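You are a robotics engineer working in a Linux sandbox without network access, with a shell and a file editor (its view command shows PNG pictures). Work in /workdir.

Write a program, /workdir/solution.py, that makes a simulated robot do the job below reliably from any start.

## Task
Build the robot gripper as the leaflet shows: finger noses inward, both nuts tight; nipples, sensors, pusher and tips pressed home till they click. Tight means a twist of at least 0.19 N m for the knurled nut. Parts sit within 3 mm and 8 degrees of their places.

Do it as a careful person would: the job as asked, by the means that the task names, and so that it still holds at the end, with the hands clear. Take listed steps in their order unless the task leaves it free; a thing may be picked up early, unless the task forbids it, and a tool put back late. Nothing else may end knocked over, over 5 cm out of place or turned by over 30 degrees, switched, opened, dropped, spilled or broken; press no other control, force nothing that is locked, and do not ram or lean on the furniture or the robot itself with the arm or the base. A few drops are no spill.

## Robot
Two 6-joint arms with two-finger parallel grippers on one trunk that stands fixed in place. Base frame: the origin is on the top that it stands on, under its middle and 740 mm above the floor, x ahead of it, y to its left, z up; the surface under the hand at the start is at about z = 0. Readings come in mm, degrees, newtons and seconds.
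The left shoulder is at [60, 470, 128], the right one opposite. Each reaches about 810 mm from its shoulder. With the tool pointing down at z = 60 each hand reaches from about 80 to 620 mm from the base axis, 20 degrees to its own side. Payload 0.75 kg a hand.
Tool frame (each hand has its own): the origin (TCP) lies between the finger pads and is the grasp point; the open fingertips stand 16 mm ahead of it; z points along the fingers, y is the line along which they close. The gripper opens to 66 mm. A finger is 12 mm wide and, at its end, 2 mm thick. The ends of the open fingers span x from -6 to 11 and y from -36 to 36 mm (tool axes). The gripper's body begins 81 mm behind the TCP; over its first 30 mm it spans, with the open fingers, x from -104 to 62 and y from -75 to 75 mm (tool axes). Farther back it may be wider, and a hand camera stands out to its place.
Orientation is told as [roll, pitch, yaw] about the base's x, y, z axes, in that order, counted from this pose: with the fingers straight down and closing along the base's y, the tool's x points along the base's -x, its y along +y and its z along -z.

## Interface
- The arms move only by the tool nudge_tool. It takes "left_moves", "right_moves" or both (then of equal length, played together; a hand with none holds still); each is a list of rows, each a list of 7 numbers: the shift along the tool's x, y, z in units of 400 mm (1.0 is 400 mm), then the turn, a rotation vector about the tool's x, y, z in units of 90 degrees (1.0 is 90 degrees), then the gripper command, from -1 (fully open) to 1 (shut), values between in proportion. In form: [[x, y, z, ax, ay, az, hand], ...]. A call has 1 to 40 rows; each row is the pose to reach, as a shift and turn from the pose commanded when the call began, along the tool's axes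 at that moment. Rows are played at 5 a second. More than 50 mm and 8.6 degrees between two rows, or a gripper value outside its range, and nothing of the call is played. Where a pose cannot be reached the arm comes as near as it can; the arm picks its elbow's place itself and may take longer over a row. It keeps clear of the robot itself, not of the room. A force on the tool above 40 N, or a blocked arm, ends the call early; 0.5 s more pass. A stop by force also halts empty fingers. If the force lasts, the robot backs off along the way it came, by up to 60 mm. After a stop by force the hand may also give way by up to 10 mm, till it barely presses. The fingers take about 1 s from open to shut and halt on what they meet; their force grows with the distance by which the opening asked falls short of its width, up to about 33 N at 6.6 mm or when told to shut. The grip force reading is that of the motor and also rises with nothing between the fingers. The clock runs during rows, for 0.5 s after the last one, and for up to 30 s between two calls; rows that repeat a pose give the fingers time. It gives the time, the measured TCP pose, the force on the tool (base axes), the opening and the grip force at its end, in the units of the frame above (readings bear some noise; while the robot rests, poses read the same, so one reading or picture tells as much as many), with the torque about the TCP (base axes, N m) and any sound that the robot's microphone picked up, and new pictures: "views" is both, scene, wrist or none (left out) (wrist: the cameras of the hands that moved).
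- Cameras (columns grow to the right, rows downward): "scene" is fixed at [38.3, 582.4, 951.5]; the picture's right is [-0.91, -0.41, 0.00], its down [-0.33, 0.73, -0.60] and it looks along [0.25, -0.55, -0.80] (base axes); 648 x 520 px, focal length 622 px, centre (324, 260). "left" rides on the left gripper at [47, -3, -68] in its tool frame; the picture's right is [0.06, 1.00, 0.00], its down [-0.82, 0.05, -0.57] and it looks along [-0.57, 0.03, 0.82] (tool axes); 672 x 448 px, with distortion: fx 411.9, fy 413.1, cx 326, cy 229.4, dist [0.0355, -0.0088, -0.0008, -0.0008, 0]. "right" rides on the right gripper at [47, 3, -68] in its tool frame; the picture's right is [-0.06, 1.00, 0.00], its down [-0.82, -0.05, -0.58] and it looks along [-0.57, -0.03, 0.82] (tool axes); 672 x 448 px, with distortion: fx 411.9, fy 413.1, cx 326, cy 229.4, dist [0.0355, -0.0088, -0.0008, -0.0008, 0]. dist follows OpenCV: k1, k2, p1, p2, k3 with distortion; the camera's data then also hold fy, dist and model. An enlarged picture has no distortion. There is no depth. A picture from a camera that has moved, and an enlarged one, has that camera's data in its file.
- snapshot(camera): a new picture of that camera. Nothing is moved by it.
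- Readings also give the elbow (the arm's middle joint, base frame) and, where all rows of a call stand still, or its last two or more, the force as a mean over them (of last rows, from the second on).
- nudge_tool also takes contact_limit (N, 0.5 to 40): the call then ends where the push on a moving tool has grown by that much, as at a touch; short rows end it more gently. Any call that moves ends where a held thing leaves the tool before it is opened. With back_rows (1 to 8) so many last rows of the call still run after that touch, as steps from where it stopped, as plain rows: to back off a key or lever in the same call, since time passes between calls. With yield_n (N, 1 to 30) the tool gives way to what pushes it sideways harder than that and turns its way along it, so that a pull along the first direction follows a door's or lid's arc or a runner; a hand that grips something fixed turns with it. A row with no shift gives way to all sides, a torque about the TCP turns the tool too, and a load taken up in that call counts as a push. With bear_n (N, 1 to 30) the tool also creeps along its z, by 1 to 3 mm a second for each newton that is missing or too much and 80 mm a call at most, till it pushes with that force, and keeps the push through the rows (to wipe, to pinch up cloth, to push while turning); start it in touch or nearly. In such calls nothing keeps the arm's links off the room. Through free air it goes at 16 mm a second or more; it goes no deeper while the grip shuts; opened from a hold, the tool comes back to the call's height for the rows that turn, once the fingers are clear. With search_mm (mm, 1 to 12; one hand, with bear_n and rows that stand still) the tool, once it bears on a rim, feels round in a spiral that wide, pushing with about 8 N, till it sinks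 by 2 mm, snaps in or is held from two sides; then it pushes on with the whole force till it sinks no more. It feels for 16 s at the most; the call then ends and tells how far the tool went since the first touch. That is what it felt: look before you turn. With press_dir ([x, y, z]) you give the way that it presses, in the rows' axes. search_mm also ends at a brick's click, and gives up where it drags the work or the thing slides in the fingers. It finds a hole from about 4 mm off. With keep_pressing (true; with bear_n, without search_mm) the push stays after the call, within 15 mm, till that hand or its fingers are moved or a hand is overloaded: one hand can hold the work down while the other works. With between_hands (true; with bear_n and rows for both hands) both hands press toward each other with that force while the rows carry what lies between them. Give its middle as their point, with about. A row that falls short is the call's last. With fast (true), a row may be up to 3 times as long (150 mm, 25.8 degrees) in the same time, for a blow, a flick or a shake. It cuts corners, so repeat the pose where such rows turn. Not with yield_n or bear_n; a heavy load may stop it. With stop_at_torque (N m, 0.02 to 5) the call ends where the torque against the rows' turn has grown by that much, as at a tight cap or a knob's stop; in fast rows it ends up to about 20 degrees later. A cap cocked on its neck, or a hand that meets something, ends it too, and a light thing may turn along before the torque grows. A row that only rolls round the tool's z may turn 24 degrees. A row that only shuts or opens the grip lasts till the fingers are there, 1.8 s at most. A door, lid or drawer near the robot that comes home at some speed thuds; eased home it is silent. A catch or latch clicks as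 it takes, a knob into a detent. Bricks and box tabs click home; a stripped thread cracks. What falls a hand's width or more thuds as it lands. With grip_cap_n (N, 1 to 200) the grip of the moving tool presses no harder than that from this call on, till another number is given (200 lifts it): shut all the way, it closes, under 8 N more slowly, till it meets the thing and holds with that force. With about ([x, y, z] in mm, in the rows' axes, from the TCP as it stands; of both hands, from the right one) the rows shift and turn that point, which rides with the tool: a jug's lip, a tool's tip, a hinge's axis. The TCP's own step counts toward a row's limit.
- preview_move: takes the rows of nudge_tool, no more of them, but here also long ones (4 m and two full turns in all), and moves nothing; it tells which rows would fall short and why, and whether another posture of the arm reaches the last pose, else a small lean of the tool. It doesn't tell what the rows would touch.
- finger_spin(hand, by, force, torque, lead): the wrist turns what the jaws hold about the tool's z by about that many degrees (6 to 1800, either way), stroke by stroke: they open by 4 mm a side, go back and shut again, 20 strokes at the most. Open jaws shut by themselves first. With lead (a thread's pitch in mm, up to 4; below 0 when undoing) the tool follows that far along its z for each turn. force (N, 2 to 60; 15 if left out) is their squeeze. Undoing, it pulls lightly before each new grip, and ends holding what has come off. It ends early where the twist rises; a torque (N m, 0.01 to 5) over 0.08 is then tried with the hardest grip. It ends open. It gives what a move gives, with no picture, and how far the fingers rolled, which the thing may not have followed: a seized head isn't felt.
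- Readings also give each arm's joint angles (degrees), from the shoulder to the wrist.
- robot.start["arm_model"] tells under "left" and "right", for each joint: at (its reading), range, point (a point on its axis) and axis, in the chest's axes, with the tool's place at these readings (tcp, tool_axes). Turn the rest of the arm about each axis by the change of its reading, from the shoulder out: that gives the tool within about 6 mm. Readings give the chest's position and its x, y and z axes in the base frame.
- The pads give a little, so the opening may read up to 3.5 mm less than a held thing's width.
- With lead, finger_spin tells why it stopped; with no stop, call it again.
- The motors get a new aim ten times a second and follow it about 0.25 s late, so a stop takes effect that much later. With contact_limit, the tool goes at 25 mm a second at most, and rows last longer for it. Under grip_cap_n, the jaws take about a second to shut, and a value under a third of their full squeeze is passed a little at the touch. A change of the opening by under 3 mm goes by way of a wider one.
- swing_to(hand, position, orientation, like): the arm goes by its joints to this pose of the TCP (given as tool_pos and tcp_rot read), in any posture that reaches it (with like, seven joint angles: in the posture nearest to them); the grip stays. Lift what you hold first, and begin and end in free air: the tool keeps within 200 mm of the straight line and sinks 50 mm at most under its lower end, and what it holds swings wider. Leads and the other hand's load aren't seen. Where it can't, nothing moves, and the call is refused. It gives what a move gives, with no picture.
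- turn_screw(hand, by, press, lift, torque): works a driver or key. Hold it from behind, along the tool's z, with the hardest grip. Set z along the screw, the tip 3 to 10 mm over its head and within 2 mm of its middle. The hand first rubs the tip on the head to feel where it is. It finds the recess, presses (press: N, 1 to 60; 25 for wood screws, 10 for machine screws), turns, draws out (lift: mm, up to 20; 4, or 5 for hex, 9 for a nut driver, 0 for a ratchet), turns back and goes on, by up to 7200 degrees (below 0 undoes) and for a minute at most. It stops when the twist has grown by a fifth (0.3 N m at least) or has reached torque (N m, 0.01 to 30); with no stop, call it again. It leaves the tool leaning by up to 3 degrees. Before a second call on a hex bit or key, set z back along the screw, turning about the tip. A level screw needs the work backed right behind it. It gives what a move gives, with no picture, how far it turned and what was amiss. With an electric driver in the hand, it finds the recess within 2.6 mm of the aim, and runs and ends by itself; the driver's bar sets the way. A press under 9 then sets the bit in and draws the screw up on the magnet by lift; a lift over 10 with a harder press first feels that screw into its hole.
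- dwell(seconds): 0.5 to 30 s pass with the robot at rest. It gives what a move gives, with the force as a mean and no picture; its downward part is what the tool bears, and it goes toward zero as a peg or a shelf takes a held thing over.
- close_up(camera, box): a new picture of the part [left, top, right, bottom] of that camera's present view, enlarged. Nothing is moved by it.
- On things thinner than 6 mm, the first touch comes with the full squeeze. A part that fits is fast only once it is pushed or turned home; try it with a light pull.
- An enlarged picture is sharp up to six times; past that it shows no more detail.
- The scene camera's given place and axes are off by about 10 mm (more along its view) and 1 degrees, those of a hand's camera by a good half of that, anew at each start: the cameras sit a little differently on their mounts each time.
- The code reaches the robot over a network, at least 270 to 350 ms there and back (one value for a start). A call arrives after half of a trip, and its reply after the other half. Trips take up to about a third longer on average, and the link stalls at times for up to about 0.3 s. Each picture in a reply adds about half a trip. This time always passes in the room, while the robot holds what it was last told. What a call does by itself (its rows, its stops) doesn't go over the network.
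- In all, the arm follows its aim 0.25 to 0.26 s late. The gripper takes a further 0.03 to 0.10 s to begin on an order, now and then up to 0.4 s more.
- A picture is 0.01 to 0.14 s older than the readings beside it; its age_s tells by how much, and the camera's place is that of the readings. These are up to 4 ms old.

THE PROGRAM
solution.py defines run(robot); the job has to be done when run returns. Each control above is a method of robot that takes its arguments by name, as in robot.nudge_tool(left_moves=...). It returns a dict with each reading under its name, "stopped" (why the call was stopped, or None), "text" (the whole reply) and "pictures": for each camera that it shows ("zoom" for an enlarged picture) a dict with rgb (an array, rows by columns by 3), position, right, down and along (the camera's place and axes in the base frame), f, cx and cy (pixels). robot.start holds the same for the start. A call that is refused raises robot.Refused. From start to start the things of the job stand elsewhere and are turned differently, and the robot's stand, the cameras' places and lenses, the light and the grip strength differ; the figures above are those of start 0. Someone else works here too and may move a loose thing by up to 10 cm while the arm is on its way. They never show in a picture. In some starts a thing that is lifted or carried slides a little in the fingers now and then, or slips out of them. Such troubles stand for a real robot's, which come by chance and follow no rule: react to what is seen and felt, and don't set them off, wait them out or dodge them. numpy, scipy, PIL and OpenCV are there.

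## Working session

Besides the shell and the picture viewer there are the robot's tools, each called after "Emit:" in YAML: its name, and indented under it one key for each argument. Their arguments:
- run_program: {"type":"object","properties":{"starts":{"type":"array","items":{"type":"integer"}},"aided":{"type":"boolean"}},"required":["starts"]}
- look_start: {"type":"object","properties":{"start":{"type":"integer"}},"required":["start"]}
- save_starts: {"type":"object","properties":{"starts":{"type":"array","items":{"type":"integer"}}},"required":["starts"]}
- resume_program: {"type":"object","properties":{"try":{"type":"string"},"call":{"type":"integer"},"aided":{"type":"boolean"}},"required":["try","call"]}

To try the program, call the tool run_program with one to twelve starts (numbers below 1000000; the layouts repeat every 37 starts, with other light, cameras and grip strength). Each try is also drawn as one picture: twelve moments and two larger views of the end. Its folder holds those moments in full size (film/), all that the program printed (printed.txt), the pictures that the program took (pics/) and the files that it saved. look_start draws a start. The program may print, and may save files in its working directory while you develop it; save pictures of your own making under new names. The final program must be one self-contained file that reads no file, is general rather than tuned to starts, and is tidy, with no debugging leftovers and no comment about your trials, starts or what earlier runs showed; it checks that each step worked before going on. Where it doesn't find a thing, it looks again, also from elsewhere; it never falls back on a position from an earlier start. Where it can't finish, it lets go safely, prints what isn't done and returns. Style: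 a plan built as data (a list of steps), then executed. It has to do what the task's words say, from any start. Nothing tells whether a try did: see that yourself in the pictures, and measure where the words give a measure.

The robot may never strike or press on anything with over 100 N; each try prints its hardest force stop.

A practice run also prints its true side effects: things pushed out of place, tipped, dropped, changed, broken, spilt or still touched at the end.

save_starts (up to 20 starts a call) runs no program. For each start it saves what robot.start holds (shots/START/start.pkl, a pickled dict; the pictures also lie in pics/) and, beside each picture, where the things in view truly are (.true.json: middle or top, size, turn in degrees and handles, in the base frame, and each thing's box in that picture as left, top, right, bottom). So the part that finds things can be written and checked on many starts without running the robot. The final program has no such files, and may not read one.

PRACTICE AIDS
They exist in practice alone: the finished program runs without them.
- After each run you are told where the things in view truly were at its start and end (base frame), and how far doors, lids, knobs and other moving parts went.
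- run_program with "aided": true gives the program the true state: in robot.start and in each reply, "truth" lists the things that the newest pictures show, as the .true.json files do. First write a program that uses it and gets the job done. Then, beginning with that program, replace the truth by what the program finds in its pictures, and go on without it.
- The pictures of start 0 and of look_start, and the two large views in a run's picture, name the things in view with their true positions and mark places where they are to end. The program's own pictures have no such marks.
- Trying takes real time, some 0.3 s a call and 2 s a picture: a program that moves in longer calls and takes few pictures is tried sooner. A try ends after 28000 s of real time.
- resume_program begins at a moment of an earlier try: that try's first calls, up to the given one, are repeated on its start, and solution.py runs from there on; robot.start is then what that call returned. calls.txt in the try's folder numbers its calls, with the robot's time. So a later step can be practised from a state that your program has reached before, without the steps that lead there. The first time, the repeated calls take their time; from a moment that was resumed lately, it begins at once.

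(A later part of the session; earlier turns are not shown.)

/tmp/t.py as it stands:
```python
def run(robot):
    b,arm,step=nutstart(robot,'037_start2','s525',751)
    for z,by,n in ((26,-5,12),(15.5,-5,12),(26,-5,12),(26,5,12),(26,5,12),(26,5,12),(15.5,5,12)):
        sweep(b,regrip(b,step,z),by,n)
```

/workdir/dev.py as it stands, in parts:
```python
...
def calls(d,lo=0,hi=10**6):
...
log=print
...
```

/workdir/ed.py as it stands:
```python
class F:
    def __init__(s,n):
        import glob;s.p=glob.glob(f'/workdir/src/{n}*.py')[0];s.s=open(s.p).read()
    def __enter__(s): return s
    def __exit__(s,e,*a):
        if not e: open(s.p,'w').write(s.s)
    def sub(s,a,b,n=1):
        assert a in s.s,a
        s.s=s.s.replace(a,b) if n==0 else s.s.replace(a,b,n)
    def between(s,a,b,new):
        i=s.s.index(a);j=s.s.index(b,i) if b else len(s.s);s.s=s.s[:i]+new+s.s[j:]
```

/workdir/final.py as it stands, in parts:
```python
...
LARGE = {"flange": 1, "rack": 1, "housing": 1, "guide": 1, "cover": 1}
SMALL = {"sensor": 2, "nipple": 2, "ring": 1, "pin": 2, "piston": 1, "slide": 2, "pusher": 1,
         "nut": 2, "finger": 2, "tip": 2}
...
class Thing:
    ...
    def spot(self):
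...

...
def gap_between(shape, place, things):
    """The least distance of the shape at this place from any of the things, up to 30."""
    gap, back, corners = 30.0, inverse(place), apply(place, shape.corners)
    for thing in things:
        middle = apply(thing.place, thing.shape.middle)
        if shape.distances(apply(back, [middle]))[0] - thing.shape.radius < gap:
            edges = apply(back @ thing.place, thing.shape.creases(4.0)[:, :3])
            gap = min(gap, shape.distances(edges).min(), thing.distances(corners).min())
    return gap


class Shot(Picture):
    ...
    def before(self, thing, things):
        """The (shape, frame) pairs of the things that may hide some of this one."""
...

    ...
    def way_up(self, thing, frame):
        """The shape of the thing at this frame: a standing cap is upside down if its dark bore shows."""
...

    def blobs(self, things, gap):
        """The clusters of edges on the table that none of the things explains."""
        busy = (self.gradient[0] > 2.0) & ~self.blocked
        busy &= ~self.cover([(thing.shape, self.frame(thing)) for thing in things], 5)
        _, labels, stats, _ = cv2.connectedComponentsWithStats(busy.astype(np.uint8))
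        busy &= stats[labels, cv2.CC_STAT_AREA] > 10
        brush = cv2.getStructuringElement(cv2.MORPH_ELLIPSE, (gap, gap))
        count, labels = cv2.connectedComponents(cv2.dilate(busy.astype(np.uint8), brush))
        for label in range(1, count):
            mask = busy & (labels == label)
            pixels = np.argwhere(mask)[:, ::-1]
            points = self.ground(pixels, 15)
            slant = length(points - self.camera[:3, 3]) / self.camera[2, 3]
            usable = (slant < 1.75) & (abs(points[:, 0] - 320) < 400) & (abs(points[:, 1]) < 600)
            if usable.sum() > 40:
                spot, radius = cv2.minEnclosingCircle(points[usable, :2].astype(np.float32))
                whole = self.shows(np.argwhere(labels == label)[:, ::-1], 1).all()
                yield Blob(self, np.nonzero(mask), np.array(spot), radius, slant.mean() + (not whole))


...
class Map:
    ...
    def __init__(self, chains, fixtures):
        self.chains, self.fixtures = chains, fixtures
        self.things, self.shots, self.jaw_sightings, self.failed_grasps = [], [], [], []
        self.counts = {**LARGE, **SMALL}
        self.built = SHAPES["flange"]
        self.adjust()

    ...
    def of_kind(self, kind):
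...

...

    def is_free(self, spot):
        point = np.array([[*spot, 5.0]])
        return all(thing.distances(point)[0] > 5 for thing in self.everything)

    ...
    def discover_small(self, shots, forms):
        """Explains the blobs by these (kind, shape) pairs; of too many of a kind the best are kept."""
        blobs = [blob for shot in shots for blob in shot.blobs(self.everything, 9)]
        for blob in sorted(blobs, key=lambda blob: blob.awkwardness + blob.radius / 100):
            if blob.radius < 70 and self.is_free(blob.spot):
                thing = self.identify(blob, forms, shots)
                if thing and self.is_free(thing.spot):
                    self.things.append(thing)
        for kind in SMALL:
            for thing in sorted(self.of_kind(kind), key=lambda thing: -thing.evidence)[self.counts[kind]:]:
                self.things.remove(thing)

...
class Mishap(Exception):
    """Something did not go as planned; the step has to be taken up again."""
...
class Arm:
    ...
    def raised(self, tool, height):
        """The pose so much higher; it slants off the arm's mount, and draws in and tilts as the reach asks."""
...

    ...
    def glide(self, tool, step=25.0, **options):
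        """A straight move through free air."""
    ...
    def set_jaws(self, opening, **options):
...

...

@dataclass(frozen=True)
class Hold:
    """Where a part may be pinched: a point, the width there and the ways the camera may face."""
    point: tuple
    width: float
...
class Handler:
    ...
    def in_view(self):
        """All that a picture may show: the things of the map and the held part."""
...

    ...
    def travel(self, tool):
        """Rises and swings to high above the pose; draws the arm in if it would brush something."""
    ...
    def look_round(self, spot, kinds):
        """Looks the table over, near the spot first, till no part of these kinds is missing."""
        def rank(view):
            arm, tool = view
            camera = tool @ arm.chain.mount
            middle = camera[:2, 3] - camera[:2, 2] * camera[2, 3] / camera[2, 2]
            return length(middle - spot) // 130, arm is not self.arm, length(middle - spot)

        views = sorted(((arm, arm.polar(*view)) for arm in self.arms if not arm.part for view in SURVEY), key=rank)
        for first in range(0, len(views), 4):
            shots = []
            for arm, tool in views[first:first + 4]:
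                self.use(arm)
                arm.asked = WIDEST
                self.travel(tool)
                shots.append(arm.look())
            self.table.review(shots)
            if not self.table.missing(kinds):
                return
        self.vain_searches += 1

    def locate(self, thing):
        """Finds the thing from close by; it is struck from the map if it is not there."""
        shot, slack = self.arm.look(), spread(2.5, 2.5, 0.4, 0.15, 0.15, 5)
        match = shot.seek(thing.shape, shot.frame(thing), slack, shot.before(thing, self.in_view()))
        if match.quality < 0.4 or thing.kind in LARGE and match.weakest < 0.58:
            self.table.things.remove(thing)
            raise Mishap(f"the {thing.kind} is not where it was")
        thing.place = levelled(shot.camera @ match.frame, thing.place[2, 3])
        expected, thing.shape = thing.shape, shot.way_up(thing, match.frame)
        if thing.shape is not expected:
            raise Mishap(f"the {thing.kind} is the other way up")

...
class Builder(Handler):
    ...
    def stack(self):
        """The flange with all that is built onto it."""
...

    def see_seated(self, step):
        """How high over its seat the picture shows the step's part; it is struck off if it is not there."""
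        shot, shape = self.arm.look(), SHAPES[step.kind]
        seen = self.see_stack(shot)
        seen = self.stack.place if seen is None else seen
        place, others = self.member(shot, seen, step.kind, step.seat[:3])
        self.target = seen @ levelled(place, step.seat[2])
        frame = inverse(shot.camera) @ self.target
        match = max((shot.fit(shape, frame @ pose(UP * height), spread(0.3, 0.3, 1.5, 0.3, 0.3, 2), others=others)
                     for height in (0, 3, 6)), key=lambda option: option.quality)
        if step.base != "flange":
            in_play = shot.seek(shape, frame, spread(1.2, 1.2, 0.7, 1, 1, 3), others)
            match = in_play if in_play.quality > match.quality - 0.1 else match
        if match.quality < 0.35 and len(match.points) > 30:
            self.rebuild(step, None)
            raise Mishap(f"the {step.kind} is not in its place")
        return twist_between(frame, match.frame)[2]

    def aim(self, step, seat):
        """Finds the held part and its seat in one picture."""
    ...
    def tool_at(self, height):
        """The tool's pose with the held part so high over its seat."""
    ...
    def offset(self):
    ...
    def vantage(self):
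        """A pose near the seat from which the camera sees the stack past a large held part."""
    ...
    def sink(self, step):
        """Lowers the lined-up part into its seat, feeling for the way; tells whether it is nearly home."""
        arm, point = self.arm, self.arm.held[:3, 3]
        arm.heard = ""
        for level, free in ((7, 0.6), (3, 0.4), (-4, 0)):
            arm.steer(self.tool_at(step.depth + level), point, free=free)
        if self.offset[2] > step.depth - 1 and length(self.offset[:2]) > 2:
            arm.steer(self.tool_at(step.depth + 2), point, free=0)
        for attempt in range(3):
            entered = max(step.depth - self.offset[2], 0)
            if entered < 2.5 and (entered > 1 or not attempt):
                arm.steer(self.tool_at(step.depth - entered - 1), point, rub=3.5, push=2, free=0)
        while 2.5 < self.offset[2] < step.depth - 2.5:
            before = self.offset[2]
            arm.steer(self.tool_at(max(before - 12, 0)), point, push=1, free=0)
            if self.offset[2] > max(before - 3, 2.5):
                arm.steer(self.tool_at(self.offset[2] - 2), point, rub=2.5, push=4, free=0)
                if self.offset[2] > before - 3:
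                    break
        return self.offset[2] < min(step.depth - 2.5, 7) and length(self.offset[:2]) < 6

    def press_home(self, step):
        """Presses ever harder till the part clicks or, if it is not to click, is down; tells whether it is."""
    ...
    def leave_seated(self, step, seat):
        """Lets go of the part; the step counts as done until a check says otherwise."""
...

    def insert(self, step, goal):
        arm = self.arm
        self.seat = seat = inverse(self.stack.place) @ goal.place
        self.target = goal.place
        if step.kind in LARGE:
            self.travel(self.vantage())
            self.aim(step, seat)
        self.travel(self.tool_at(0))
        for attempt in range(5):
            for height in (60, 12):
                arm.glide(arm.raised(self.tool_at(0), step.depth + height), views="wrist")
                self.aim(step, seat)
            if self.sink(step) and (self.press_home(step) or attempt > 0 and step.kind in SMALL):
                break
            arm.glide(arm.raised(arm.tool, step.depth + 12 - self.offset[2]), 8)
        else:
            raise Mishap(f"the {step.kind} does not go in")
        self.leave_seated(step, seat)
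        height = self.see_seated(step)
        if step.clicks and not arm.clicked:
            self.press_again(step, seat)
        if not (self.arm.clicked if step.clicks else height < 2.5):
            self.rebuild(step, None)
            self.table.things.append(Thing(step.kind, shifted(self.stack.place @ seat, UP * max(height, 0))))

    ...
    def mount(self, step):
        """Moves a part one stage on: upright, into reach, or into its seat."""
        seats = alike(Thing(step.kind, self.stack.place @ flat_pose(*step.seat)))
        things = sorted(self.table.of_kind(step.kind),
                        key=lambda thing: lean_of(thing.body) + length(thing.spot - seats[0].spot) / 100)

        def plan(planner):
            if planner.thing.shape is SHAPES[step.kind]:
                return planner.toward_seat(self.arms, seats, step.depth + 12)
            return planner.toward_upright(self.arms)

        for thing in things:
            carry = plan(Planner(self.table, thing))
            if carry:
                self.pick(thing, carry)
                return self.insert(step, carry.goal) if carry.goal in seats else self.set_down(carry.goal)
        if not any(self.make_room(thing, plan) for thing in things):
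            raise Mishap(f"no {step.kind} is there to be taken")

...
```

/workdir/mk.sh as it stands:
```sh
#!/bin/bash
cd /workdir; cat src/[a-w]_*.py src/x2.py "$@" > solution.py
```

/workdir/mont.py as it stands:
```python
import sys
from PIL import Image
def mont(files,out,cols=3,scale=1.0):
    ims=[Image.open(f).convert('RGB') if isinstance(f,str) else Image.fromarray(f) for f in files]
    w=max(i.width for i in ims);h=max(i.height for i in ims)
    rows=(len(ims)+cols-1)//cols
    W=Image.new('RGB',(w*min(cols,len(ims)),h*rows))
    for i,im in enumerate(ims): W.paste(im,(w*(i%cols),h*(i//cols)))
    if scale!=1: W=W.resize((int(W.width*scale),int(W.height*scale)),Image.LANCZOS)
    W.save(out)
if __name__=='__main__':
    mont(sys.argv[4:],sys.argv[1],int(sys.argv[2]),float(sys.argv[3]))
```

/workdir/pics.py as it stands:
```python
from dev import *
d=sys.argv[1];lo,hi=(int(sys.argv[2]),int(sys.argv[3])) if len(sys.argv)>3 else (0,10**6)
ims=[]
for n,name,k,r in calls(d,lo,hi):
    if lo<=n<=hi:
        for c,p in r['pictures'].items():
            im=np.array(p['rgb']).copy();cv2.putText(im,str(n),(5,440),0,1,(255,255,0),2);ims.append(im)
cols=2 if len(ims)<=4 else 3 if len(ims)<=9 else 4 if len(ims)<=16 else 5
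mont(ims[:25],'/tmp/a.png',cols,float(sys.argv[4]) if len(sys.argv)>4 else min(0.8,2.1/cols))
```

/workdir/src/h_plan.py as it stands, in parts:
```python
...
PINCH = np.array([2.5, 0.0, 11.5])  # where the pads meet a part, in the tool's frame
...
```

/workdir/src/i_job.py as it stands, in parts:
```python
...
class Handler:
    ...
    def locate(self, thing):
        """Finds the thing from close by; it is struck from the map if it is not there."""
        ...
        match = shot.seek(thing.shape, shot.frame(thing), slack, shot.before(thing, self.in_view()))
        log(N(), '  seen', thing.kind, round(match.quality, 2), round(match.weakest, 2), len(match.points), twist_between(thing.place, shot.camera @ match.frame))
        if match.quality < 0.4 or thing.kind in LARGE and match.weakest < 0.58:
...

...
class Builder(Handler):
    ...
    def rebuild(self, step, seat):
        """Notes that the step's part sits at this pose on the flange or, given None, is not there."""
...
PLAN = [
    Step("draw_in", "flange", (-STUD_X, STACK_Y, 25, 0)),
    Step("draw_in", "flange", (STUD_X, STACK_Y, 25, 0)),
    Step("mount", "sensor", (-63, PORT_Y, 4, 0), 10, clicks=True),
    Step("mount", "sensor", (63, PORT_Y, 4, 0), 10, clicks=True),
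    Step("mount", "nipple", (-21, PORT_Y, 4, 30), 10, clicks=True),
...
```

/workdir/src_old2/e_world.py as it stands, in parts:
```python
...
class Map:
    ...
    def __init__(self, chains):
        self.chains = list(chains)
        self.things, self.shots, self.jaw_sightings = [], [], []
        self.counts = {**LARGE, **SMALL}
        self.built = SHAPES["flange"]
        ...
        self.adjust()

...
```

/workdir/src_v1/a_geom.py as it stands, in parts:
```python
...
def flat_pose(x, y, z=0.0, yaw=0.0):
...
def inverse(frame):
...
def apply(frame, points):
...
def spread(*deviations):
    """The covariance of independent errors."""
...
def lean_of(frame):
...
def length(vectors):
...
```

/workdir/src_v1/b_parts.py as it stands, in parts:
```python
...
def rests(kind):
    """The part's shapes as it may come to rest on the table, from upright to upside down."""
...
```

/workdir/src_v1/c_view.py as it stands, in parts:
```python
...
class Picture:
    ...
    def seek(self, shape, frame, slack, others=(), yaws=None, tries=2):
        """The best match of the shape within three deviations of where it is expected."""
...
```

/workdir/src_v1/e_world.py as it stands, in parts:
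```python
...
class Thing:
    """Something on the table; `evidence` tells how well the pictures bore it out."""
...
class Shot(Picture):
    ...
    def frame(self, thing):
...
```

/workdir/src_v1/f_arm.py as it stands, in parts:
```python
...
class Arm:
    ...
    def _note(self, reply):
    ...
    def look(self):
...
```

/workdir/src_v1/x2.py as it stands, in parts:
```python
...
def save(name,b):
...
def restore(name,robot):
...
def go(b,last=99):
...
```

```bash
cd /workdir && grep -B3 "^!!.*housing" runs/068_start{71,89}/log.txt -h | cut -c1-150; awk '/^!! 512/{f=1} f' runs/068_start98/log.txt | head -44 | cut -c1-170; grep -B4 -A3 "^!! 850" runs/068_start98/log.txt | cut -c1-170;  grep "forget\|pusher" runs/068_start100/log.txt | cut -c1-150 | head -8
```

```text
## 236 housing 0 [276. 330.] left direct cost 2.0 lean 0 joints [-33. -4. 137. 0. 47. 62.] [-47. 29. 85. 0. 66. 41.]
239 TRUTH odd housing [223. 329. 12.] yaw -96.0 tilt 0
239 seen housing 0.37 0.13 292 [ 5.79 4.04 -0.02 -0.01 -0.01 -1.51]
!! 239 the housing is not where it was [275.63 329.03 67.75] 482.4
--
## 197 housing 0 [173. 304.] left direct cost 2.4 lean 0 joints [-55. -14. 148. 0. 47. -83.] [-66. 25. 91. 0. 64. -72.]
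201 TRUTH odd housing [149. 351. 12.] yaw -153.0 tilt 0
201 seen housing 0.34 0.09 299 [ 0.23 4.31 0.09 -0. -0.01 -1.22]
!! 201 the housing is not where it was [175.56 305.04 68.8 ] 420.4
!! 512 the part slipped out of the fingers [166.21 -39.87 64.7 ] 1036.5
=== STEP 16 mount nut try 2 call 512 t 1036.5
516 TRUTH odd nut [162. -33. 11.] yaw -164.0 tilt 42
524 looked round [] [('nut', array([ 457., -103.]), 0), ('nut', array([156., -33.]), 0), ('flange', array([357., 36.]), 0)]
## 524 nut 0 [156. -33.] left direct cost 2.0 lean 0 joints [-79. 38. 72. 0. 70. 41.] [-62. 27. 78. 0. 75. -40.]
526 seen nut 0.4 0.32 116 [-0.22 -0.24 0.09 -0. -0. -0.03]
528 l at part miss [-1.1 -0.1 -2.5] [ 0.1 -0. -0.1] F [1.4, -1.3, 2.6] open 40.0
531 l at part miss [0. 0.5 0.9] [ 0.2 0.2 -0. ] F [-1.1, 4.2, 1.5] open 40.0
532 l shut miss [ 0.1 -0.9 0.4] [-0.1 0.1 -0. ] F [-0.7, -2.9, 2.8] open 26.2
533 held 0.31 107 [ 0.34 -0.14 0.04 0.02 0.06 -0.03] SLID 0.42 116 [-1.67 -3.49 -1.04 -8.93 5.04 -0.09]
536 held 0.37 119 [ 0.12 -0.33 -0.11 -0.82 0.18 0.02] SLID 0.5 106 [-0.92 -1.76 -5.76 -5.91 3.48 0.01]
536 stack 0.75 0.66 717 [ 0.2 -1.23 -0.44 -0.34 -0.17 -0.13]
537 held 0.58 106 [-0.3 -0.44 -0.26 -1.21 0.94 0. ]
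537 stack 0.79 0.72 602 [-0.7 -0.33 -0.21 -0.36 -0.13 -0.02]
538 l level 7 miss [ 1.8 0.3 -0.2] [0. 0.2 0.3] F [-7.5, 10.3, -2.3] open 26.2
539 l level 3 miss [1.3 0.2 1.3] [ 0. 0.7 -0.2] F [-1.4, 0.9, 0.5] open 26.2
540 l level -4 miss [ 0.3 1.2 -0.9] [-0.1 0.3 0.1] F [8.4, -12.7, 0.1] open 26.2
541 l pressed 3 miss [-2.2 1.4 -1.7] [0. 0.9 0.2] F [-3.9, 3.5, 2.9] open 25.7
541 held 0.44 106 [ 0.27 -0.19 -0.15 -0.29 -0.74 0. ] SLID 0.52 104 [ 0.26 -0.09 3.17 0.02 -0.74 0.44]
SEATED 0 [-2.05 1.71 -1.8 ]
543 l open pos [283.7 45.4 94.3] F [4.9, -6.9, 0.1] open 42.7
544 TRUTH odd nut [281. 59. 72.] yaw -89.0 tilt 43
544 stack 0.69 0.59 975 [-0.07 0.39 -0.02 -0.36 -0.04 0.01]
544 seated nut 0.26 91 [ 0.15 0.01 0.43 -0.02 0.04 -0. ]
!! 544 the nut is not in its place [283.15 46.27 134.72] 1104.8
=== STEP 16 mount nut try 3 call 544 t 1104.8
554 looked round ['nut'] [('nut', array([ 457., -103.]), 0), ('flange', array([357., 35.]), 0)]
564 looked round ['nut'] [('nut', array([ 457., -103.]), 0), ('flange', array([357., 35.]), 0)]
573 looked round ['nut'] [('nut', array([ 457., -103.]), 0), ('flange', array([357., 35.]), 0)]
581 looked round [] [('nut', array([ 457., -103.]), 0), ('nut', array([547., -52.]), 46), ('flange', array([357., 35.]), 0)]
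## 581 nut 0 [ 457. -103.] right direct cost 3.2 lean 10 joints [42. 37. 75. 1. 58. -6.] [67. 38. 60. 0. 72. -1.]
584 seen nut 0.89 0.83 113 [-0.13 0.7 0.16 0. -0.01 0.07]
586 r at part miss [1.6 0.7 1.6] [-0.1 -0.1 -0.1] F [1.4, 0.6, 3.1] open 39.7
587 r shut miss [1.5 0. 0.4] [-0.4 -0.1 0.1] F [-1.7, -2.3, 3.3] open 24.6
588 held 0.92 101 [-0.2 -0.16 0.31 0.13 0.19 0. ]
591 held 0.9 101 [-0.06 -0.02 0.04 0.01 0.07 -0. ]
591 stack 0.67 0.52 882 [ 0.77 1.06 0.99 0.24 -0.27 0.16]
592 held 0.94 101 [-0.02 -0.04 0.03 -0.08 0. -0. ]
592 stack 0.67 0.52 861 [-0.63 0.08 0.58 0.5 -0.07 0.12]
593 r level 7 miss [1. 1.9 5.8] [ 0.3 -0.4 0. ] F [2.9, 7.2, 12.0] open 24.6
594 r level 3 miss [ 2.7 -2.6 -2.6] [-0.4 -0.1 -0.3] F [3.3, 2.1, 7.9] open 24.6
595 r level -4 miss [ 2.7 -2.4 4.4] [ 0. -0.3 -0. ] F [0.7, -2.0, 9.7] open 24.6
596 r recentred miss [ 2.6 -2.2 -1.6] [ 0.4 -0.4 -0.3] F [3.8, 4.7, 10.7] open 24.6
597 r rubbed miss [ 2.1 -0.8 0.4] [ 0.9 -0.6 0. ] F [2.8, 6.3, 11.0] open 24.6
=== STEP 18 mount nut try 1 call 826 t 1654.3
## 846 nut 46 [547. -52.] right [ 350. -360.] cost 9.1 lean 44 joints [ 52. 50. 62. -48. 50. -99.] [24. 34. 93. -4. 97. -5.]
850 TRUTH odd housing [356. 67. 26.] yaw -177.0 tilt 0
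850 seen nut 0.33 0.29 106 [ 8.14 7.45 0.04 -0.01 0.01 -14.01]
!! 850 the nut is not where it was [539.74 -54.94 58.73] 1698.0
=== STEP 18 mount nut try 2 call 850 t 1698.0
859 looked round ['nut'] [('flange', array([351., 43.]), 0)]
869 looked round [] [('nut', array([244., 206.]), 180), ('flange', array([351., 43.]), 0)]
SURVEY missing [] 56 [('guide', array([302., 395.]), 0.0), ('cover', array([407., 347.]), 0.0), ('flange', array([347., 98.]), 0.0), ('housing', array
forget pusher [ 390. -193.] [0.38]
153 looked round ['pusher'] [('ring', array([109., 100.]), 0), ('flange', array([345., 99.]), 0)]
=== STEP 15 mount pusher try 1 call 485 t 906.5
!! 485 no pusher is there to be taken [365.39 93.46 106.26] 906.5
=== STEP 15 mount pusher try 2 call 485 t 906.5
494 looked round ['pusher'] [('flange', array([344., 97.]), 0)]
502 looked round ['pusher'] [('flange', array([344., 97.]), 0)]
```

```bash
cd /workdir && python3 pics.py 068_start98 524 545
```

```text
(no output)
```

View /tmp/a.png

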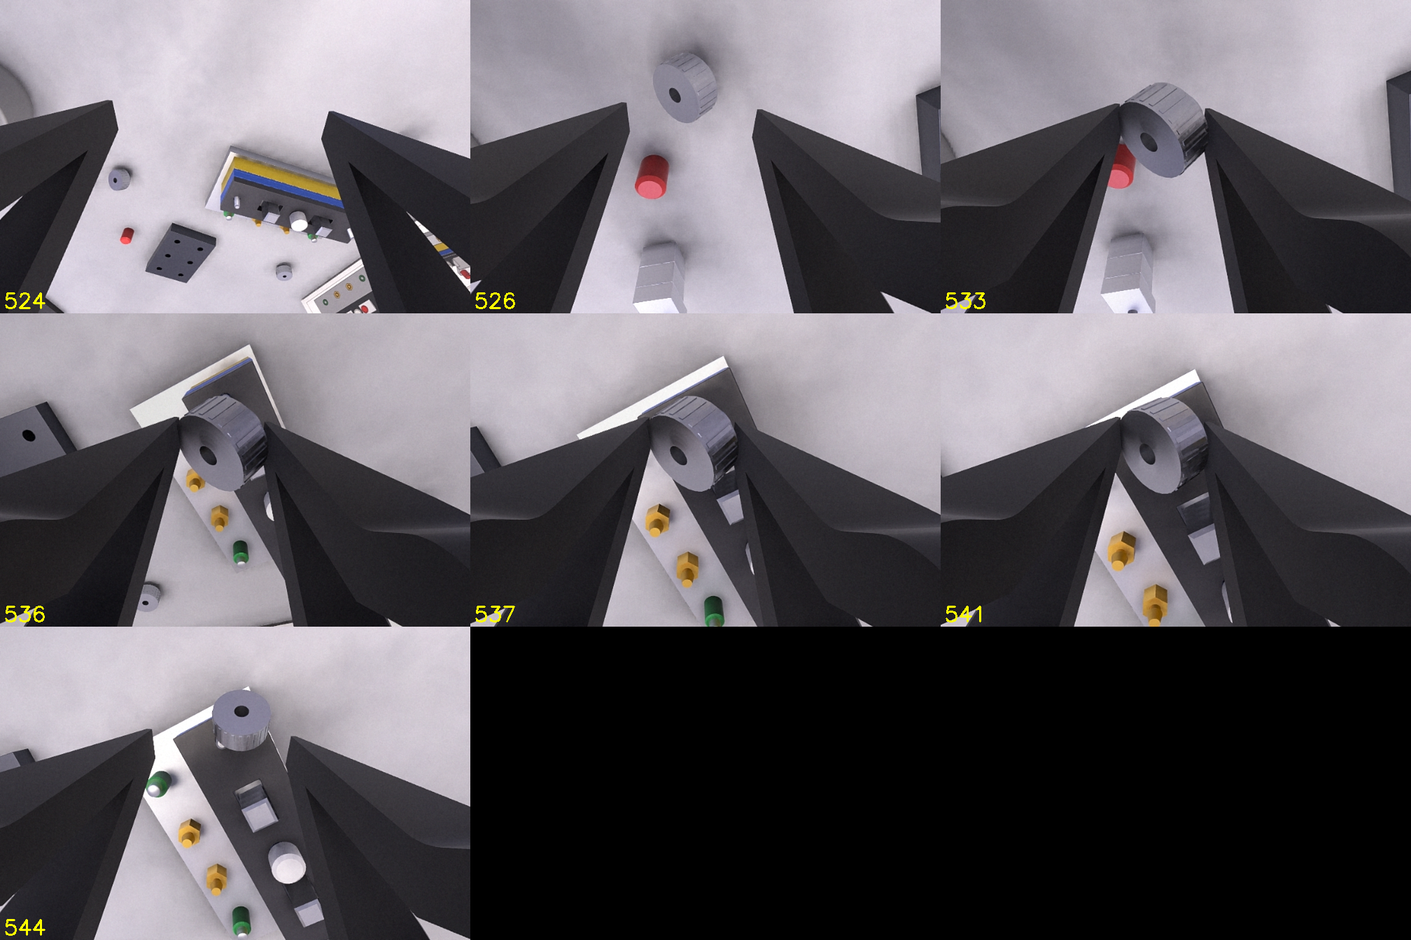

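```bash
cd /workdir && python3 - <<'E'
import glob,collections
R=collections.defaultdict(list)
for f in glob.glob('/workdir/runs/05[3-9]*/log.txt')+glob.glob('/workdir/runs/06*/log.txt'):
    L=open(f).readlines();lean=0
    for i,l in enumerate(L):
        w=l.split()
        if w[:1]==['##'] and w[3].isdigit(): lean=int(w[3])
        if len(w)>4 and w[1]=='seen':
            after='S' if any('open pos' in x for x in L[i-3:i]) else ''
            R[w[2]].append((float(w[3]),float(w[4]),f[15:-8].replace('_start','/'),w[0]+after+(f'L{lean}' if lean else '')))
for k,v in R.items(): print(k,len(v),'; '.join(' '.join(map(str,x)) for x in sorted(v) if 0.3<x[0]<0.68)[:520])
E
grep -n "def seek" -A32 src/c_view.py
```

```text
sensor 128 0.56 0.45 56/53 103; 0.6 0.49 53/46 66; 0.6 0.55 57/53 100; 0.61 0.51 56/40 66; 0.62 0.55 56/47 194; 0.64 0.55 53/23 125; 0.64 0.56 53/24 78; 0.64 0.57 53/46 85; 0.64 0.58 56/52 85; 0.64 0.58 57/56 65; 0.65 0.56 57/58 66; 0.66 0.53 64/83 66; 0.66 0.56 56/42 113; 0.66 0.59 53/23 66; 0.66 0.61 57/63 65; 0.66 0.62 57/53 65; 0.66 0.63 53/51 92; 0.67 0.59 57/59 84; 0.67 0.59 68/100 65; 0.67 0.6 56/23 84; 0.67 0.6 68/94 78S; 0.67 0.62 57/56 83; 0.67 0.65 64/87 65
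nipple 177 0.49 0.42 53/51 182; 0.67 0.63 68/99 140S
ring 103 0.33 0.32 68/99 175S; 0.53 0.5 56/53 193; 0.57 0.55 68/100 156; 0.62 0.61 57/63 149; 0.63 0.62 57/53 189
pin 161 0.36 0.23 53/23 864L90; 0.53 0.39 56/40 215S; 0.57 0.49 64/81 243; 0.61 0.52 68/99 227; 0.64 0.53 68/94 248S; 0.66 0.56 56/43 256S
housing 61 0.34 0.09 68/89 201; 0.37 0.13 68/71 239; 0.37 0.15 57/63 285; 0.62 0.14 57/60 234
piston 89 0.55 0.38 68/99 345S; 0.63 0.54 68/99 333; 0.66 0.59 53/46 236; 0.67 0.59 53/51 368
guide 52 
slide 161 0.55 0.53 68/99 411
cover 61 0.59 0.14 56/55 333
pusher 156 0.36 0.24 64/87 628SL90; 0.48 0.43 64/3723 647SL26; 0.48 0.46 64/3723 614SL26; 0.49 0.43 64/3723 464SL90; 0.51 0.47 64/3723 494SL26; 0.52 0.48 64/3723 554SL26; 0.52 0.48 64/87 462L90; 0.52 0.5 57/56 654L90; 0.54 0.51 64/3723 479SL26; 0.55 0.51 64/3723 584SL26; 0.55 0.53 57/56 1250S; 0.56 0.44 57/56 651SL180; 0.58 0.54 57/56 856S; 0.58 0.56 57/56 1447S; 0.59 0.46 57/56 668SL90; 0.59 0.48 57/57 447S; 0.6 0.55 64/3723 569SL26; 0.61 0.59 57/56 988S; 0.62 0.57 64/3723 617L26; 0.63 0.56 57/56 637L180; 0.63 0.57 64/3723 5
nut 170 0.33 0.29 68/98 850L46; 0.4 0.32 68/98 526; 0.54 0.52 53/51 529; 0.6 0.55 68/99 519S; 0.64 0.6 68/99 688; 0.65 0.59 68/89 857S
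finger 154 0.37 0.17 68/78 1435; 0.4 0.16 68/78 1224; 0.44 0.32 68/78 1617; 0.5 0.4 57/53 830; 0.5 0.42 57/57 777S; 0.54 0.48 68/94 740S; 0.56 0.48 64/87 952S; 0.57 0.47 57/53 787; 0.6 0.53 53/46 699; 0.6 0.54 53/41 1070; 0.6 0.57 56/55 835; 0.61 0.51 56/43 769S; 0.62 0.56 64/83 845; 0.62 0.58 64/56 890; 0.63 0.53 53/51 846S; 0.63 0.56 56/40 712S; 0.63 0.56 64/56 874; 0.63 0.59 57/55 777; 0.63 0.59 68/92 604; 0.64 0.57 57/58 684; 0.65 0.6 68/71 1070; 0.66 0.62 56/43 812; 0.67 0.63 53/44 600; 0.67 0.63 56/40 698; 0.67 0.63 68/
tip 151 0.5 0.42 64/56 973; 0.51 0.45 56/55 874; 0.55 0.53 68/99 976; 0.56 0.53 57/55 815; 0.56 0.54 68/92 642; 0.67 0.56 68/94 780S; 0.67 0.61 53/46 742
flange 8 
179:    def seek(self, shape, frame, slack, others=(), yaws=None, tries=2):
180-        """The best match of the shape within three deviations of where it is expected."""
181-        zoom = self.focal[0] / max(apply(frame, shape.middle)[2], 60)
182-        radius = 3 * np.sqrt(np.linalg.eigvalsh(slack[:3, :3])[-1]) * zoom
183-        scale = int(np.clip(min(radius / 12, shape.radius * zoom / 20), 1, 4))
184-        step = np.degrees((2 + 2 * scale) / (shape.radius * zoom))
185-        span = min(2.5 * np.sqrt(slack[5, 5]), 180) if yaws is None else yaws / 2
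186-        count = 0 if shape.is_round else round(span / step)
187-        guesses = []
188-        for yaw in np.arange(-count, count + 1) * step:
189-            turned = frame @ flat_pose(0, 0, 0, yaw)
190-            guesses += [(score, turned, shift)
191-                        for score, shift in self.likely_shifts(shape, turned, radius, scale, others, 2)]
192-        best = self.fit(shape, frame, slack, (3, 2, 1.5), others)
193-        for _, turned, shift in sorted(guesses, key=lambda guess: -guess[0])[:tries]:
194-            reaches = (12, 8, 5, 3, 2, 1.5)[4 - scale:]
195-            match = self.fit(shape, self.swung(turned, shape.middle, shift), slack, reaches, others, turned)
196-            best = max(best, match, key=lambda option: option.evidence)
197-        return best
198-
199-
200-@dataclass
201-class Match:
202-    """Edge points of a shape, each paired with an edge of the picture; in glare they are worth little."""
203-    picture: Picture
204-    frame: np.ndarray
205-    points: np.ndarray
206-    found: np.ndarray
207-    normals: np.ndarray
208-    clear: np.ndarray
209-    worth: np.ndarray
210-
211-    def errors(self, frame):
```

```bash
cd /workdir && cat > lie.py <<'E'
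from dev import *
import time
for a in sys.argv[1:]:
    run,st_,n=a.split('/');n=int(n);d=f'0{run}_start{st_}'
    L=open(f'runs/{d}/log.txt').read().split('\n');line=next(l for l in L if l.startswith(f'{n} seen'));kind=line.split()[2]
    s=max(int(f.split('/s')[-1][:-4]) for f in glob.glob(f'runs/{d}/s[0-9]*.pkl') if int(f.split('/s')[-1][:-4])<n)
    b=restore(f'runs/{d}/s{s}.pkl',None);r=calls(d,n,n)[0][3];arm=next(x for x in b.arms if x.side in r['pictures']);arm._note(r);shot=arm.look()
    th=Thing(kind,flat_pose(*apply(arm.tool,PINCH)[:2]));t=time.time();out=[]
    for sh in rests(kind):
        m=shot.seek(sh,shot.frame(th),spread(5,5,.4,.15,.15,10),(),360)
        out.append(f'{lean_of(sh.rest):.0f}:{m.quality:.2f}/{m.evidence:.1f}')
    print(a,kind,line.split()[3],' '.join(out),round(time.time()-t),flush=True)
E
(timeout 280 python3 lie.py 68/98/526 68/98/850 68/78/1617 68/78/1224 68/99/175 68/99/345 68/99/411 68/99/976 68/94/740 68/89/1008 68/89/1157 > /tmp/l1.txt 2>&1 &); timeout 280 python3 lie.py 53/51/182 53/51/529 57/53/830 57/57/777 64/56/973 56/55/874 56/40/215 56/53/103 56/53/193 64/87/462 57/56/1250; sleep 10; cat /tmp/l1.txt
```

```text
53/51/182 nipple 0.49 0:0.84/5.1 90:0.47/0.8 0
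53/51/529 nut 0.54 0:0.53/1.3 46:0.50/1.2 90:0.42/0.2 180:0.37/-0.3 0
57/53/830 finger 0.5 0:0.50/1.6 74:0.57/2.1 90:0.52/1.5 90:0.43/0.5 90:0.51/1.4 160:0.34/-0.8 162:0.29/-1.3 162:0.38/-0.3 2
57/57/777 finger 0.5 0:0.61/2.5 74:0.47/0.9 90:0.45/0.9 90:0.42/0.3 90:0.42/0.3 160:0.42/0.3 162:0.51/2.0 162:0.60/3.0 2
64/56/973 tip 0.5 0:0.48/0.8 90:0.38/-0.2 180:0.19/-2.0 0
56/55/874 tip 0.51 0:0.47/0.7 90:0.55/1.6 180:0.31/-0.9 0
56/40/215 pin 0.53 0:0.63/2.0 90:0.48/0.7 0
56/53/103 sensor 0.56 0:0.53/1.9 90:0.28/-1.2 0
56/53/193 ring 0.53 0:0.49/1.2 90:0.37/-0.4 0
64/87/462 pusher 0.52 0:0.43/0.3 90:0.58/1.8 180:0.49/0.8 0
57/56/1250 pusher 0.55 0:0.53/1.4 90:0.54/1.4 180:0.88/4.6 0
68/98/526 nut 0.4 0:0.46/0.6 46:0.62/2.5 90:0.36/-0.5 180:0.39/-0.1 1
68/98/850 nut 0.33 0:0.32/-0.8 46:0.33/-0.7 90:0.42/0.2 180:0.35/-0.7 0
68/78/1617 finger 0.44 0:0.42/0.3 74:0.33/-1.0 90:0.37/-0.4 90:0.35/-0.7 90:0.36/-0.6 160:0.39/-0.1 162:0.35/-0.9 162:0.42/0.3 2
68/78/1224 finger 0.4 0:0.41/0.1 74:0.31/-1.5 90:0.41/0.1 90:0.33/-0.9 90:0.35/-0.8 160:0.31/-1.4 162:0.40/0.0 162:0.44/0.8 2
68/99/175 ring 0.33 0:0.32/-1.1 90:0.38/-0.2 0
68/99/345 piston 0.55 0:0.56/3.2 108:0.34/-0.9 0
68/99/411 slide 0.55 0:0.56/2.6 90:0.34/-0.9 101:0.20/-3.2 115:0.41/0.2 180:0.40/0.0 1
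68/99/976 tip 0.55 0:0.50/1.0 90:0.34/-0.5 180:0.43/0.3 0
68/94/740 finger 0.54 0:0.52/1.8 74:0.41/0.1 90:0.44/0.5 90:0.33/-1.2 90:0.34/-0.9 160:0.45/0.6 162:0.48/1.0 162:0.46/0.9 2
68/89/1008 nut 0.73 0:0.36/-0.3 46:0.57/1.7 90:0.48/0.9 180:0.68/3.2 0
68/89/1157 nut 0.87 0:0.57/1.1 46:0.51/1.0 90:0.86/4.4 180:0.43/0.3 0
```

```bash
cd /workdir && python3 - <<'E'
from ed import F
with F('e_') as f:
    f.sub('''    def blobs(self, things, gap):''','''    def inspect(self, thing, others):
        """The thing's shape and match: as expected, or lying in another way if that fits far better."""
        frame, wide = self.frame(thing), spread(5, 5, 0.4, 0.15, 0.15, 10)
        match = self.seek(thing.shape, frame, spread(2.5, 2.5, 0.4, 0.15, 0.15, 5), others)
        if match.quality < 0.6 and thing.kind in SMALL:
            options = {shape: self.seek(shape, frame, wide, others, 360) for shape in {thing.shape, *rests(thing.kind)}}
            shape, best = max(options.items(), key=lambda option: option[1].evidence)
            if best.quality > 0.58 and best.evidence > max(match.evidence, options[thing.shape].evidence) + 1.2:
                return shape, best
        return thing.shape, match

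    def blobs(self, things, gap):''')
    f.sub('''self.things, self.shots, self.jaw_sightings, self.failed_grasps = [], [], [], []''','''self.things, self.shots, self.jaw_sightings = [], [], []
        self.failed_grasps, self.struck = [], []''')
    f.sub('''    def is_free(self, spot):''','''    def strike(self, thing):
        self.things.remove(thing)
        self.struck.append(thing)

    def is_phantom(self, thing):
        """Whether such a thing has twice been struck off at this spot."""
        return sum(other.kind == thing.kind and length(other.spot - thing.spot) < 25 for other in self.struck) > 1

    def is_free(self, spot):''')
    f.sub('''        """Explains the blobs by these (kind, shape) pairs; of too many of a kind the best are kept."""
''','''        """Explains the blobs by these (kind, shape) pairs; of too many of a kind the known and best are kept."""
        known = list(self.things)
''')
    f.sub('''if thing and self.is_free(thing.spot):''','''if thing and self.is_free(thing.spot) and not self.is_phantom(thing):''')
    f.sub('''            for thing in sorted(self.of_kind(kind), key=lambda thing: -thing.evidence)[self.counts[kind]:]:''','''            ranked = sorted(self.of_kind(kind), key=lambda thing: (thing not in known, -thing.evidence))
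            for thing in ranked[self.counts[kind]:]:''')
with F('i_') as f:
    f.sub('''        self.vain_searches += 1
''','''        self.vain_searches += 1
        self.table.struck.clear()
''')
    f.between('''        shot, slack = self.arm.look(), spread(2.5''','''        log(N(), '  seen',''','''        shot, expected = self.arm.look(), thing.shape
        thing.shape, match = shot.inspect(thing, shot.before(thing, self.in_view()))
''')
    f.sub('''            self.table.things.remove(thing)
            raise Mishap(f"the {thing.kind} is not where''','''            self.table.strike(thing)
            raise Mishap(f"the {thing.kind} is not where''')
    f.sub('''        expected, thing.shape = thing.shape, shot.way_up(thing, match.frame)''','''        thing.shape = shot.way_up(thing, match.frame)''')
    f.sub('''is the other way up")''','''is another way up")''')
    f.sub('''    def see_seated(self, step):''','''    def see_seated(self, step, proof=0.35):''')
    f.sub('''if match.quality < 0.35 and len(match.points) > 30:''','''if match.quality < proof and len(match.points) > 30:''')
    f.sub('''        arm, point = self.arm, self.arm.held[:3, 3]
        arm.heard = ""
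''','''        arm, point = self.arm, self.arm.held[:3, 3]
''')
    f.between('''    def insert(self, step, goal):''','''        if step.clicks and not arm.clicked:''','''    def bring_home(self, step, seat):
        """Lines the held part up over its seat and presses it in; lifts it and aims anew if it sticks."""
        arm = self.arm
        for attempt in range(5):
            arm.heard = ""
            for height in (60, 12):
                arm.glide(arm.raised(self.tool_at(0), step.depth + height), views="wrist")
                self.aim(step, seat)
            save('m', self)
            if self.sink(step) and (self.press_home(step) or attempt > 0 and step.kind in SMALL):
                log('   SEATED', attempt, self.offset)
                return
            log('   NOT SEATED', self.offset)
            arm.glide(arm.raised(arm.tool, step.depth + 12 - self.offset[2]), 8)
        raise Mishap(f"the {step.kind} does not go in")

    def insert(self, step, goal):
        """Puts the held part in; one that slips over its seat counts only if it is plainly seen there."""
        arm = self.arm
        self.seat = seat = inverse(self.stack.place) @ goal.place
        self.target = goal.place
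        if step.kind in LARGE:
            self.travel(self.vantage())
            self.aim(step, seat)
        self.travel(self.tool_at(0))
        width, proof = arm.opening, FAINT
        try:
            self.bring_home(step, seat)
        except Mishap as mishap:
            if arm.part:
                raise
            print(f"{step.action} {step.kind}: {mishap}")
            log('!! over the seat', N(), mishap, self.offset)
            arm.set_jaws(width)
            proof = PLAIN
        self.leave_seated(step, seat)
        height = self.see_seated(step, proof)
''')
    f.sub("def see_seated(self, step, proof=0.35):","def see_seated(self, step, proof=FAINT):")
    f.sub('''

@dataclass(frozen=True)
class Step:''','''FAINT, PLAIN = 0.35, 0.62  # shares of a seated part's edges that a picture has to bear out


@dataclass(frozen=True)
class Step:''')
    f.sub('''            raise Mishap(f"no {step.kind} is there to be taken")''','''            for thing in things:
                self.table.strike(thing)
            raise Mishap(f"no {step.kind} is there to be taken")''')
E
python3 fin.py; grep -n "^TIGHT" -A6 final.py; grep -n "class Shape" -B2 -A8 src/a_geom.py; ls *.py; cat res.py 2>/dev/null
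```

```text
lines 2298 unused []
undefined set()
long []
1917:TIGHT = 0.19  # N m
1918-FREE_RUN = 5.7 * 360  # how far a nut on its six turns of thread is sure to run freely
1919-FAINT, PLAIN = 0.35, 0.62  # shares of a seated part's edges that a picture has to bear out
1920-
1921-
1922-@dataclass(frozen=True)
1923-class Step:
125-
126-
127:class Shape:
128-    """Convex solids, and the edges of them that a camera can see."""
129-
130-    FACES = 14
131-
132-    def __init__(self):
133-        self.members = [(self, pose())]
134-        self.solids, self.lines, self.circles, self.cones = [], [], [], []
135-        self.planes = np.zeros((0, self.FACES, 4))
an1.py
an10.py
an11.py
an12.py
an13.py
an14.py
an15.py
an16.py
an17.py
an18.py
an19.py
an2.py
an20.py
an21.py
an22.py
an23.py
an24.py
an25.py
an26.py
an3.py
an4.py
an5.py
an6.py
an7.py
an8.py
an9.py
close.py
dev.py
dry.py
ed.py
fin.py
final.py
final_run.py
final_v1.py
full.py
lie.py
mc.py
mc2.py
mc3.py
mont.py
nut.py
nutang.py
only_survey.py
pics.py
q.py
qs.py
resurvey.py
seatq.py
sf2.py
shapefit.py
simjob.py
solution.py
stats.py
sv.py
synth.py
t.py
upics.py
```

```bash
cd /workdir && python3 - <<'E'
from dev import *
import dev
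ims=[]
for a in '53/25/677 68/99/749 68/100/696 57/62/602 56/52/635 57/59/119'.split():
    run,st_,n=a.split('/');n=int(n);d=f'0{run}_start{st_}'
    L=open(f'runs/{d}/log.txt').read().split('\n');i=next(i for i,l in enumerate(L) if l.startswith(f'{n} seated'))
    print(a,[l[4:24] for l in L[:i] if l.startswith('===')][-1],L[i-1][:22],L[i][:70],[l.split()[3] for l in L[i-25:i+25] if ' seated' in l])
    r=calls(d,n,n)[0][3];im=list(r['pictures'].values())[0]['rgb'][:260,170:500].copy();cv2.putText(im,a,(5,250),0,.6,(255,255,0),2);ims.append(im)
mont(ims,'/tmp/a.png',3,1.3)
E
```

```text
53/25/677 STEP 17 tighten nut  677 stack 0.7 0.61 114 677 seated nut 0.39 164 [-0.18 0.25 0.07 -0.09 0.01 0. ] ['0.81', '0.8', '0.73', '0.78', '0.81', '0.39', '0.8']
68/99/749 STEP 19 tighten nut  749 stack 0.53 0.49 11 749 seated nut 0.43 163 [-0.09 0.2 0.89 -0.07 -0.1 0. ] ['0.83', '0.82', '0.86', '0.83', '0.43', '0.86', '0.84', '0.83', '0.83']
68/100/696 STEP 18 mount nut tr 696 stack 0.77 0.66 66 696 seated nut 0.46 96 [ 0.87 0.18 -0.78 0.01 0.2 -0.01] ['0.46', '0.87', '0.86', '0.84', '0.81']
57/62/602 STEP 17 tighten nut  602 stack 0.67 0.51 84 602 seated nut 0.54 233 [-0.36 0.49 2.74 -0.06 -0.15 -0.01] ['0.84', '0.74', '0.82', '0.84', '0.54', '0.59', '0.71', '0.84']
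56/52/635 STEP 19 tighten nut  635 stack 0.62 0.47 57 635 seated nut 0.55 163 [ 0.92 -0.06 0.02 0.06 0.21 0.01] ['0.82', '0.78', '0.55', '0.88', '0.86', '0.61', '0.66']
57/59/119 STEP 4 mount nipple  119 stack 0.76 0.72 59 119 seated nipple 0.5 115 [ 0.11 0.2 0.76 -0.12 0.01 -1.3 ] ['0.77', '0.5', '0.89']
```

View /tmp/a.png

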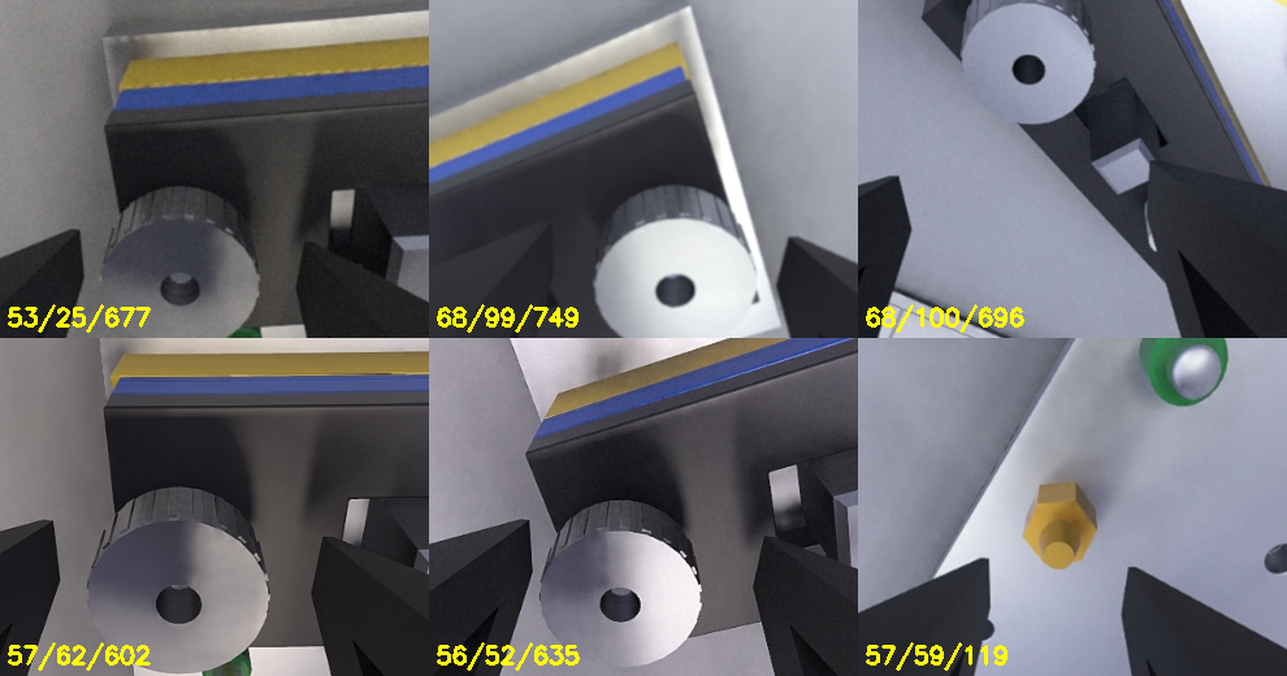

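```bash
cd /workdir && python3 - <<'E'
from ed import F
with F('i_') as f:
    f.sub('''        if match.quality < proof and len(match.points) > 30:
''','''        doubtful = match.quality < proof and len(match.points) > 30
        if doubtful and shot.seek(shape, match.frame, spread(1.5, 1.5, 2, 0.5, 0.5, 3), others).quality < PLAIN:
''')
E
python3 - <<'E'
from dev import *
import dev
src=open('src/i_job.py').read().replace("        doubtful = match","        print(step.kind,round(match.quality,2),round(shot.seek(shape, match.frame, spread(1.5, 1.5, 2, 0.5, 0.5, 3), others).quality,2),len(match.points));return\n        doubtful = match")
exec(src,dev.__dict__);dev.log=lambda *a:0;PLAN=dev.PLAN
for a in '53/25/677 68/99/749 68/100/696 57/62/602 56/52/635 57/59/119 68/98/544'.split():
    run,st_,n=a.split('/');n=int(n);d=f'0{run}_start{st_}'
    L=open(f'runs/{d}/log.txt').read().split('\n');i=next(i for i,l in enumerate(L) if l.startswith(f'{n} seated'))
    w=[l for l in L[:i] if l.startswith('===')][-1].split();step=PLAN[int(w[2])]
    b=restore(f'runs/{d}/s{w[8]}.pkl',None);r=calls(d,n,n)[0][3];b.arm=next(x for x in b.arms if x.side in r['pictures']);b.arm._note(r)
    b.rebuild(step,flat_pose(*step.seat));print(a,end=' ')
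    try: b.see_seated(step)
    except Exception as e: print(e)
E
cat t.py
```

```text
53/25/677 the flange is not where it was
68/99/749 the flange is not where it was
68/100/696 nut 0.75 0.81 91
57/62/602 nut 0.65 0.84 232
56/52/635 the flange is not where it was
57/59/119 nipple 0.5 0.7 115
68/98/544 nut 0.24 0.3 90
def run(robot):
    arm=Arm(robot,'left')
    C=camera_pose(robot.start['pictures']['scene'])
    out=[]
    p=C[:3,3]+C[:3,2]*(300-C[2,3])/C[2,2];print(p,C[:3,3])
    v=unit(C[:3,3]-p)
    z=unit(np.array([0.5,-0.7,0])-v*(v@[0.5,-0.7,0]))
    arm.set_jaws(30)
    for x in (np.cross(v,z),-v,v):
        T=pose(p,np.array([x,np.cross(z,x),z]).T)
        print(arm.chain.joints(T).round())
        try: arm.swing(arm.chain.tool(arm.chain.joints(T).clip(-172,172)))
        except Mishap as m: print(m)
        d=robot.start['pictures']['scene']
        q=apply(inverse(C)@arm.tool,(0,0,-50));c=(q[:2]/q[2]*d["f"]+(d["cx"],d["cy"])).clip(91,429)
        r=robot.close_up(camera='scene',box=[int(c[0]-90),int(c[1]-90),int(c[0]+90),int(c[1]+90)])
        out.append((r['pictures']['zoom'],arm.tool,arm.opening))
    pickle.dump(out,open('zoom.pkl','wb'))
```

```bash
cd /workdir && for d in runs/05[89]* runs/06[0-3]*; do echo $d; tail -4 $d/solution.py | cut -c1-200; done | tail -22
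```

```text
runs/058_start37
        q=apply(inverse(C)@arm.tool,(0,0,-50));c=q[:2]/q[2]*d['f']+(d['cx'],d['cy'])
        r=robot.close_up(camera='scene',box=[int(c[0]-90),int(c[1]-90),int(c[0]+90),int(c[1]+90)])
        out.append((r['pictures']['zoom'],arm.tool,arm.opening))
    pickle.dump(out,open('zoom.pkl','wb'))
runs/059_start37
        q=apply(inverse(C)@arm.tool,(0,0,-50));c=(q[:2]/q[2]*d["f"]+(d["cx"],d["cy"])).clip(91,429)
        r=robot.close_up(camera='scene',box=[int(c[0]-90),int(c[1]-90),int(c[0]+90),int(c[1]+90)])
        out.append((r['pictures']['zoom'],arm.tool,arm.opening))
    pickle.dump(out,open('zoom.pkl','wb'))
runs/06[0-3]*tail: cannot open 'runs/06[0-3]*/solution.py' for reading: No such file or directory
```

```bash
cd /workdir && grep -h "restore('" runs/*/solution.py | tail -4; cat > t.py <<'E'
def run(robot):
    go(restore('/workdir/runs/068_start78/s863.pkl',robot),22)
E
./mk.sh t.py
```

```text
    b=restore('/workdir/runs/046_start17/e156.pkl',robot);a=b.arm
    b=restore('/workdir/runs/046_start15/s244.pkl',robot)
    b=restore('/workdir/runs/053_start41/s932.pkl',robot);step=PLAN[19];arm=b.arm
    b=restore('/workdir/runs/053_start41/s932.pkl',robot);step=PLAN[19];arm=b.arm
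```

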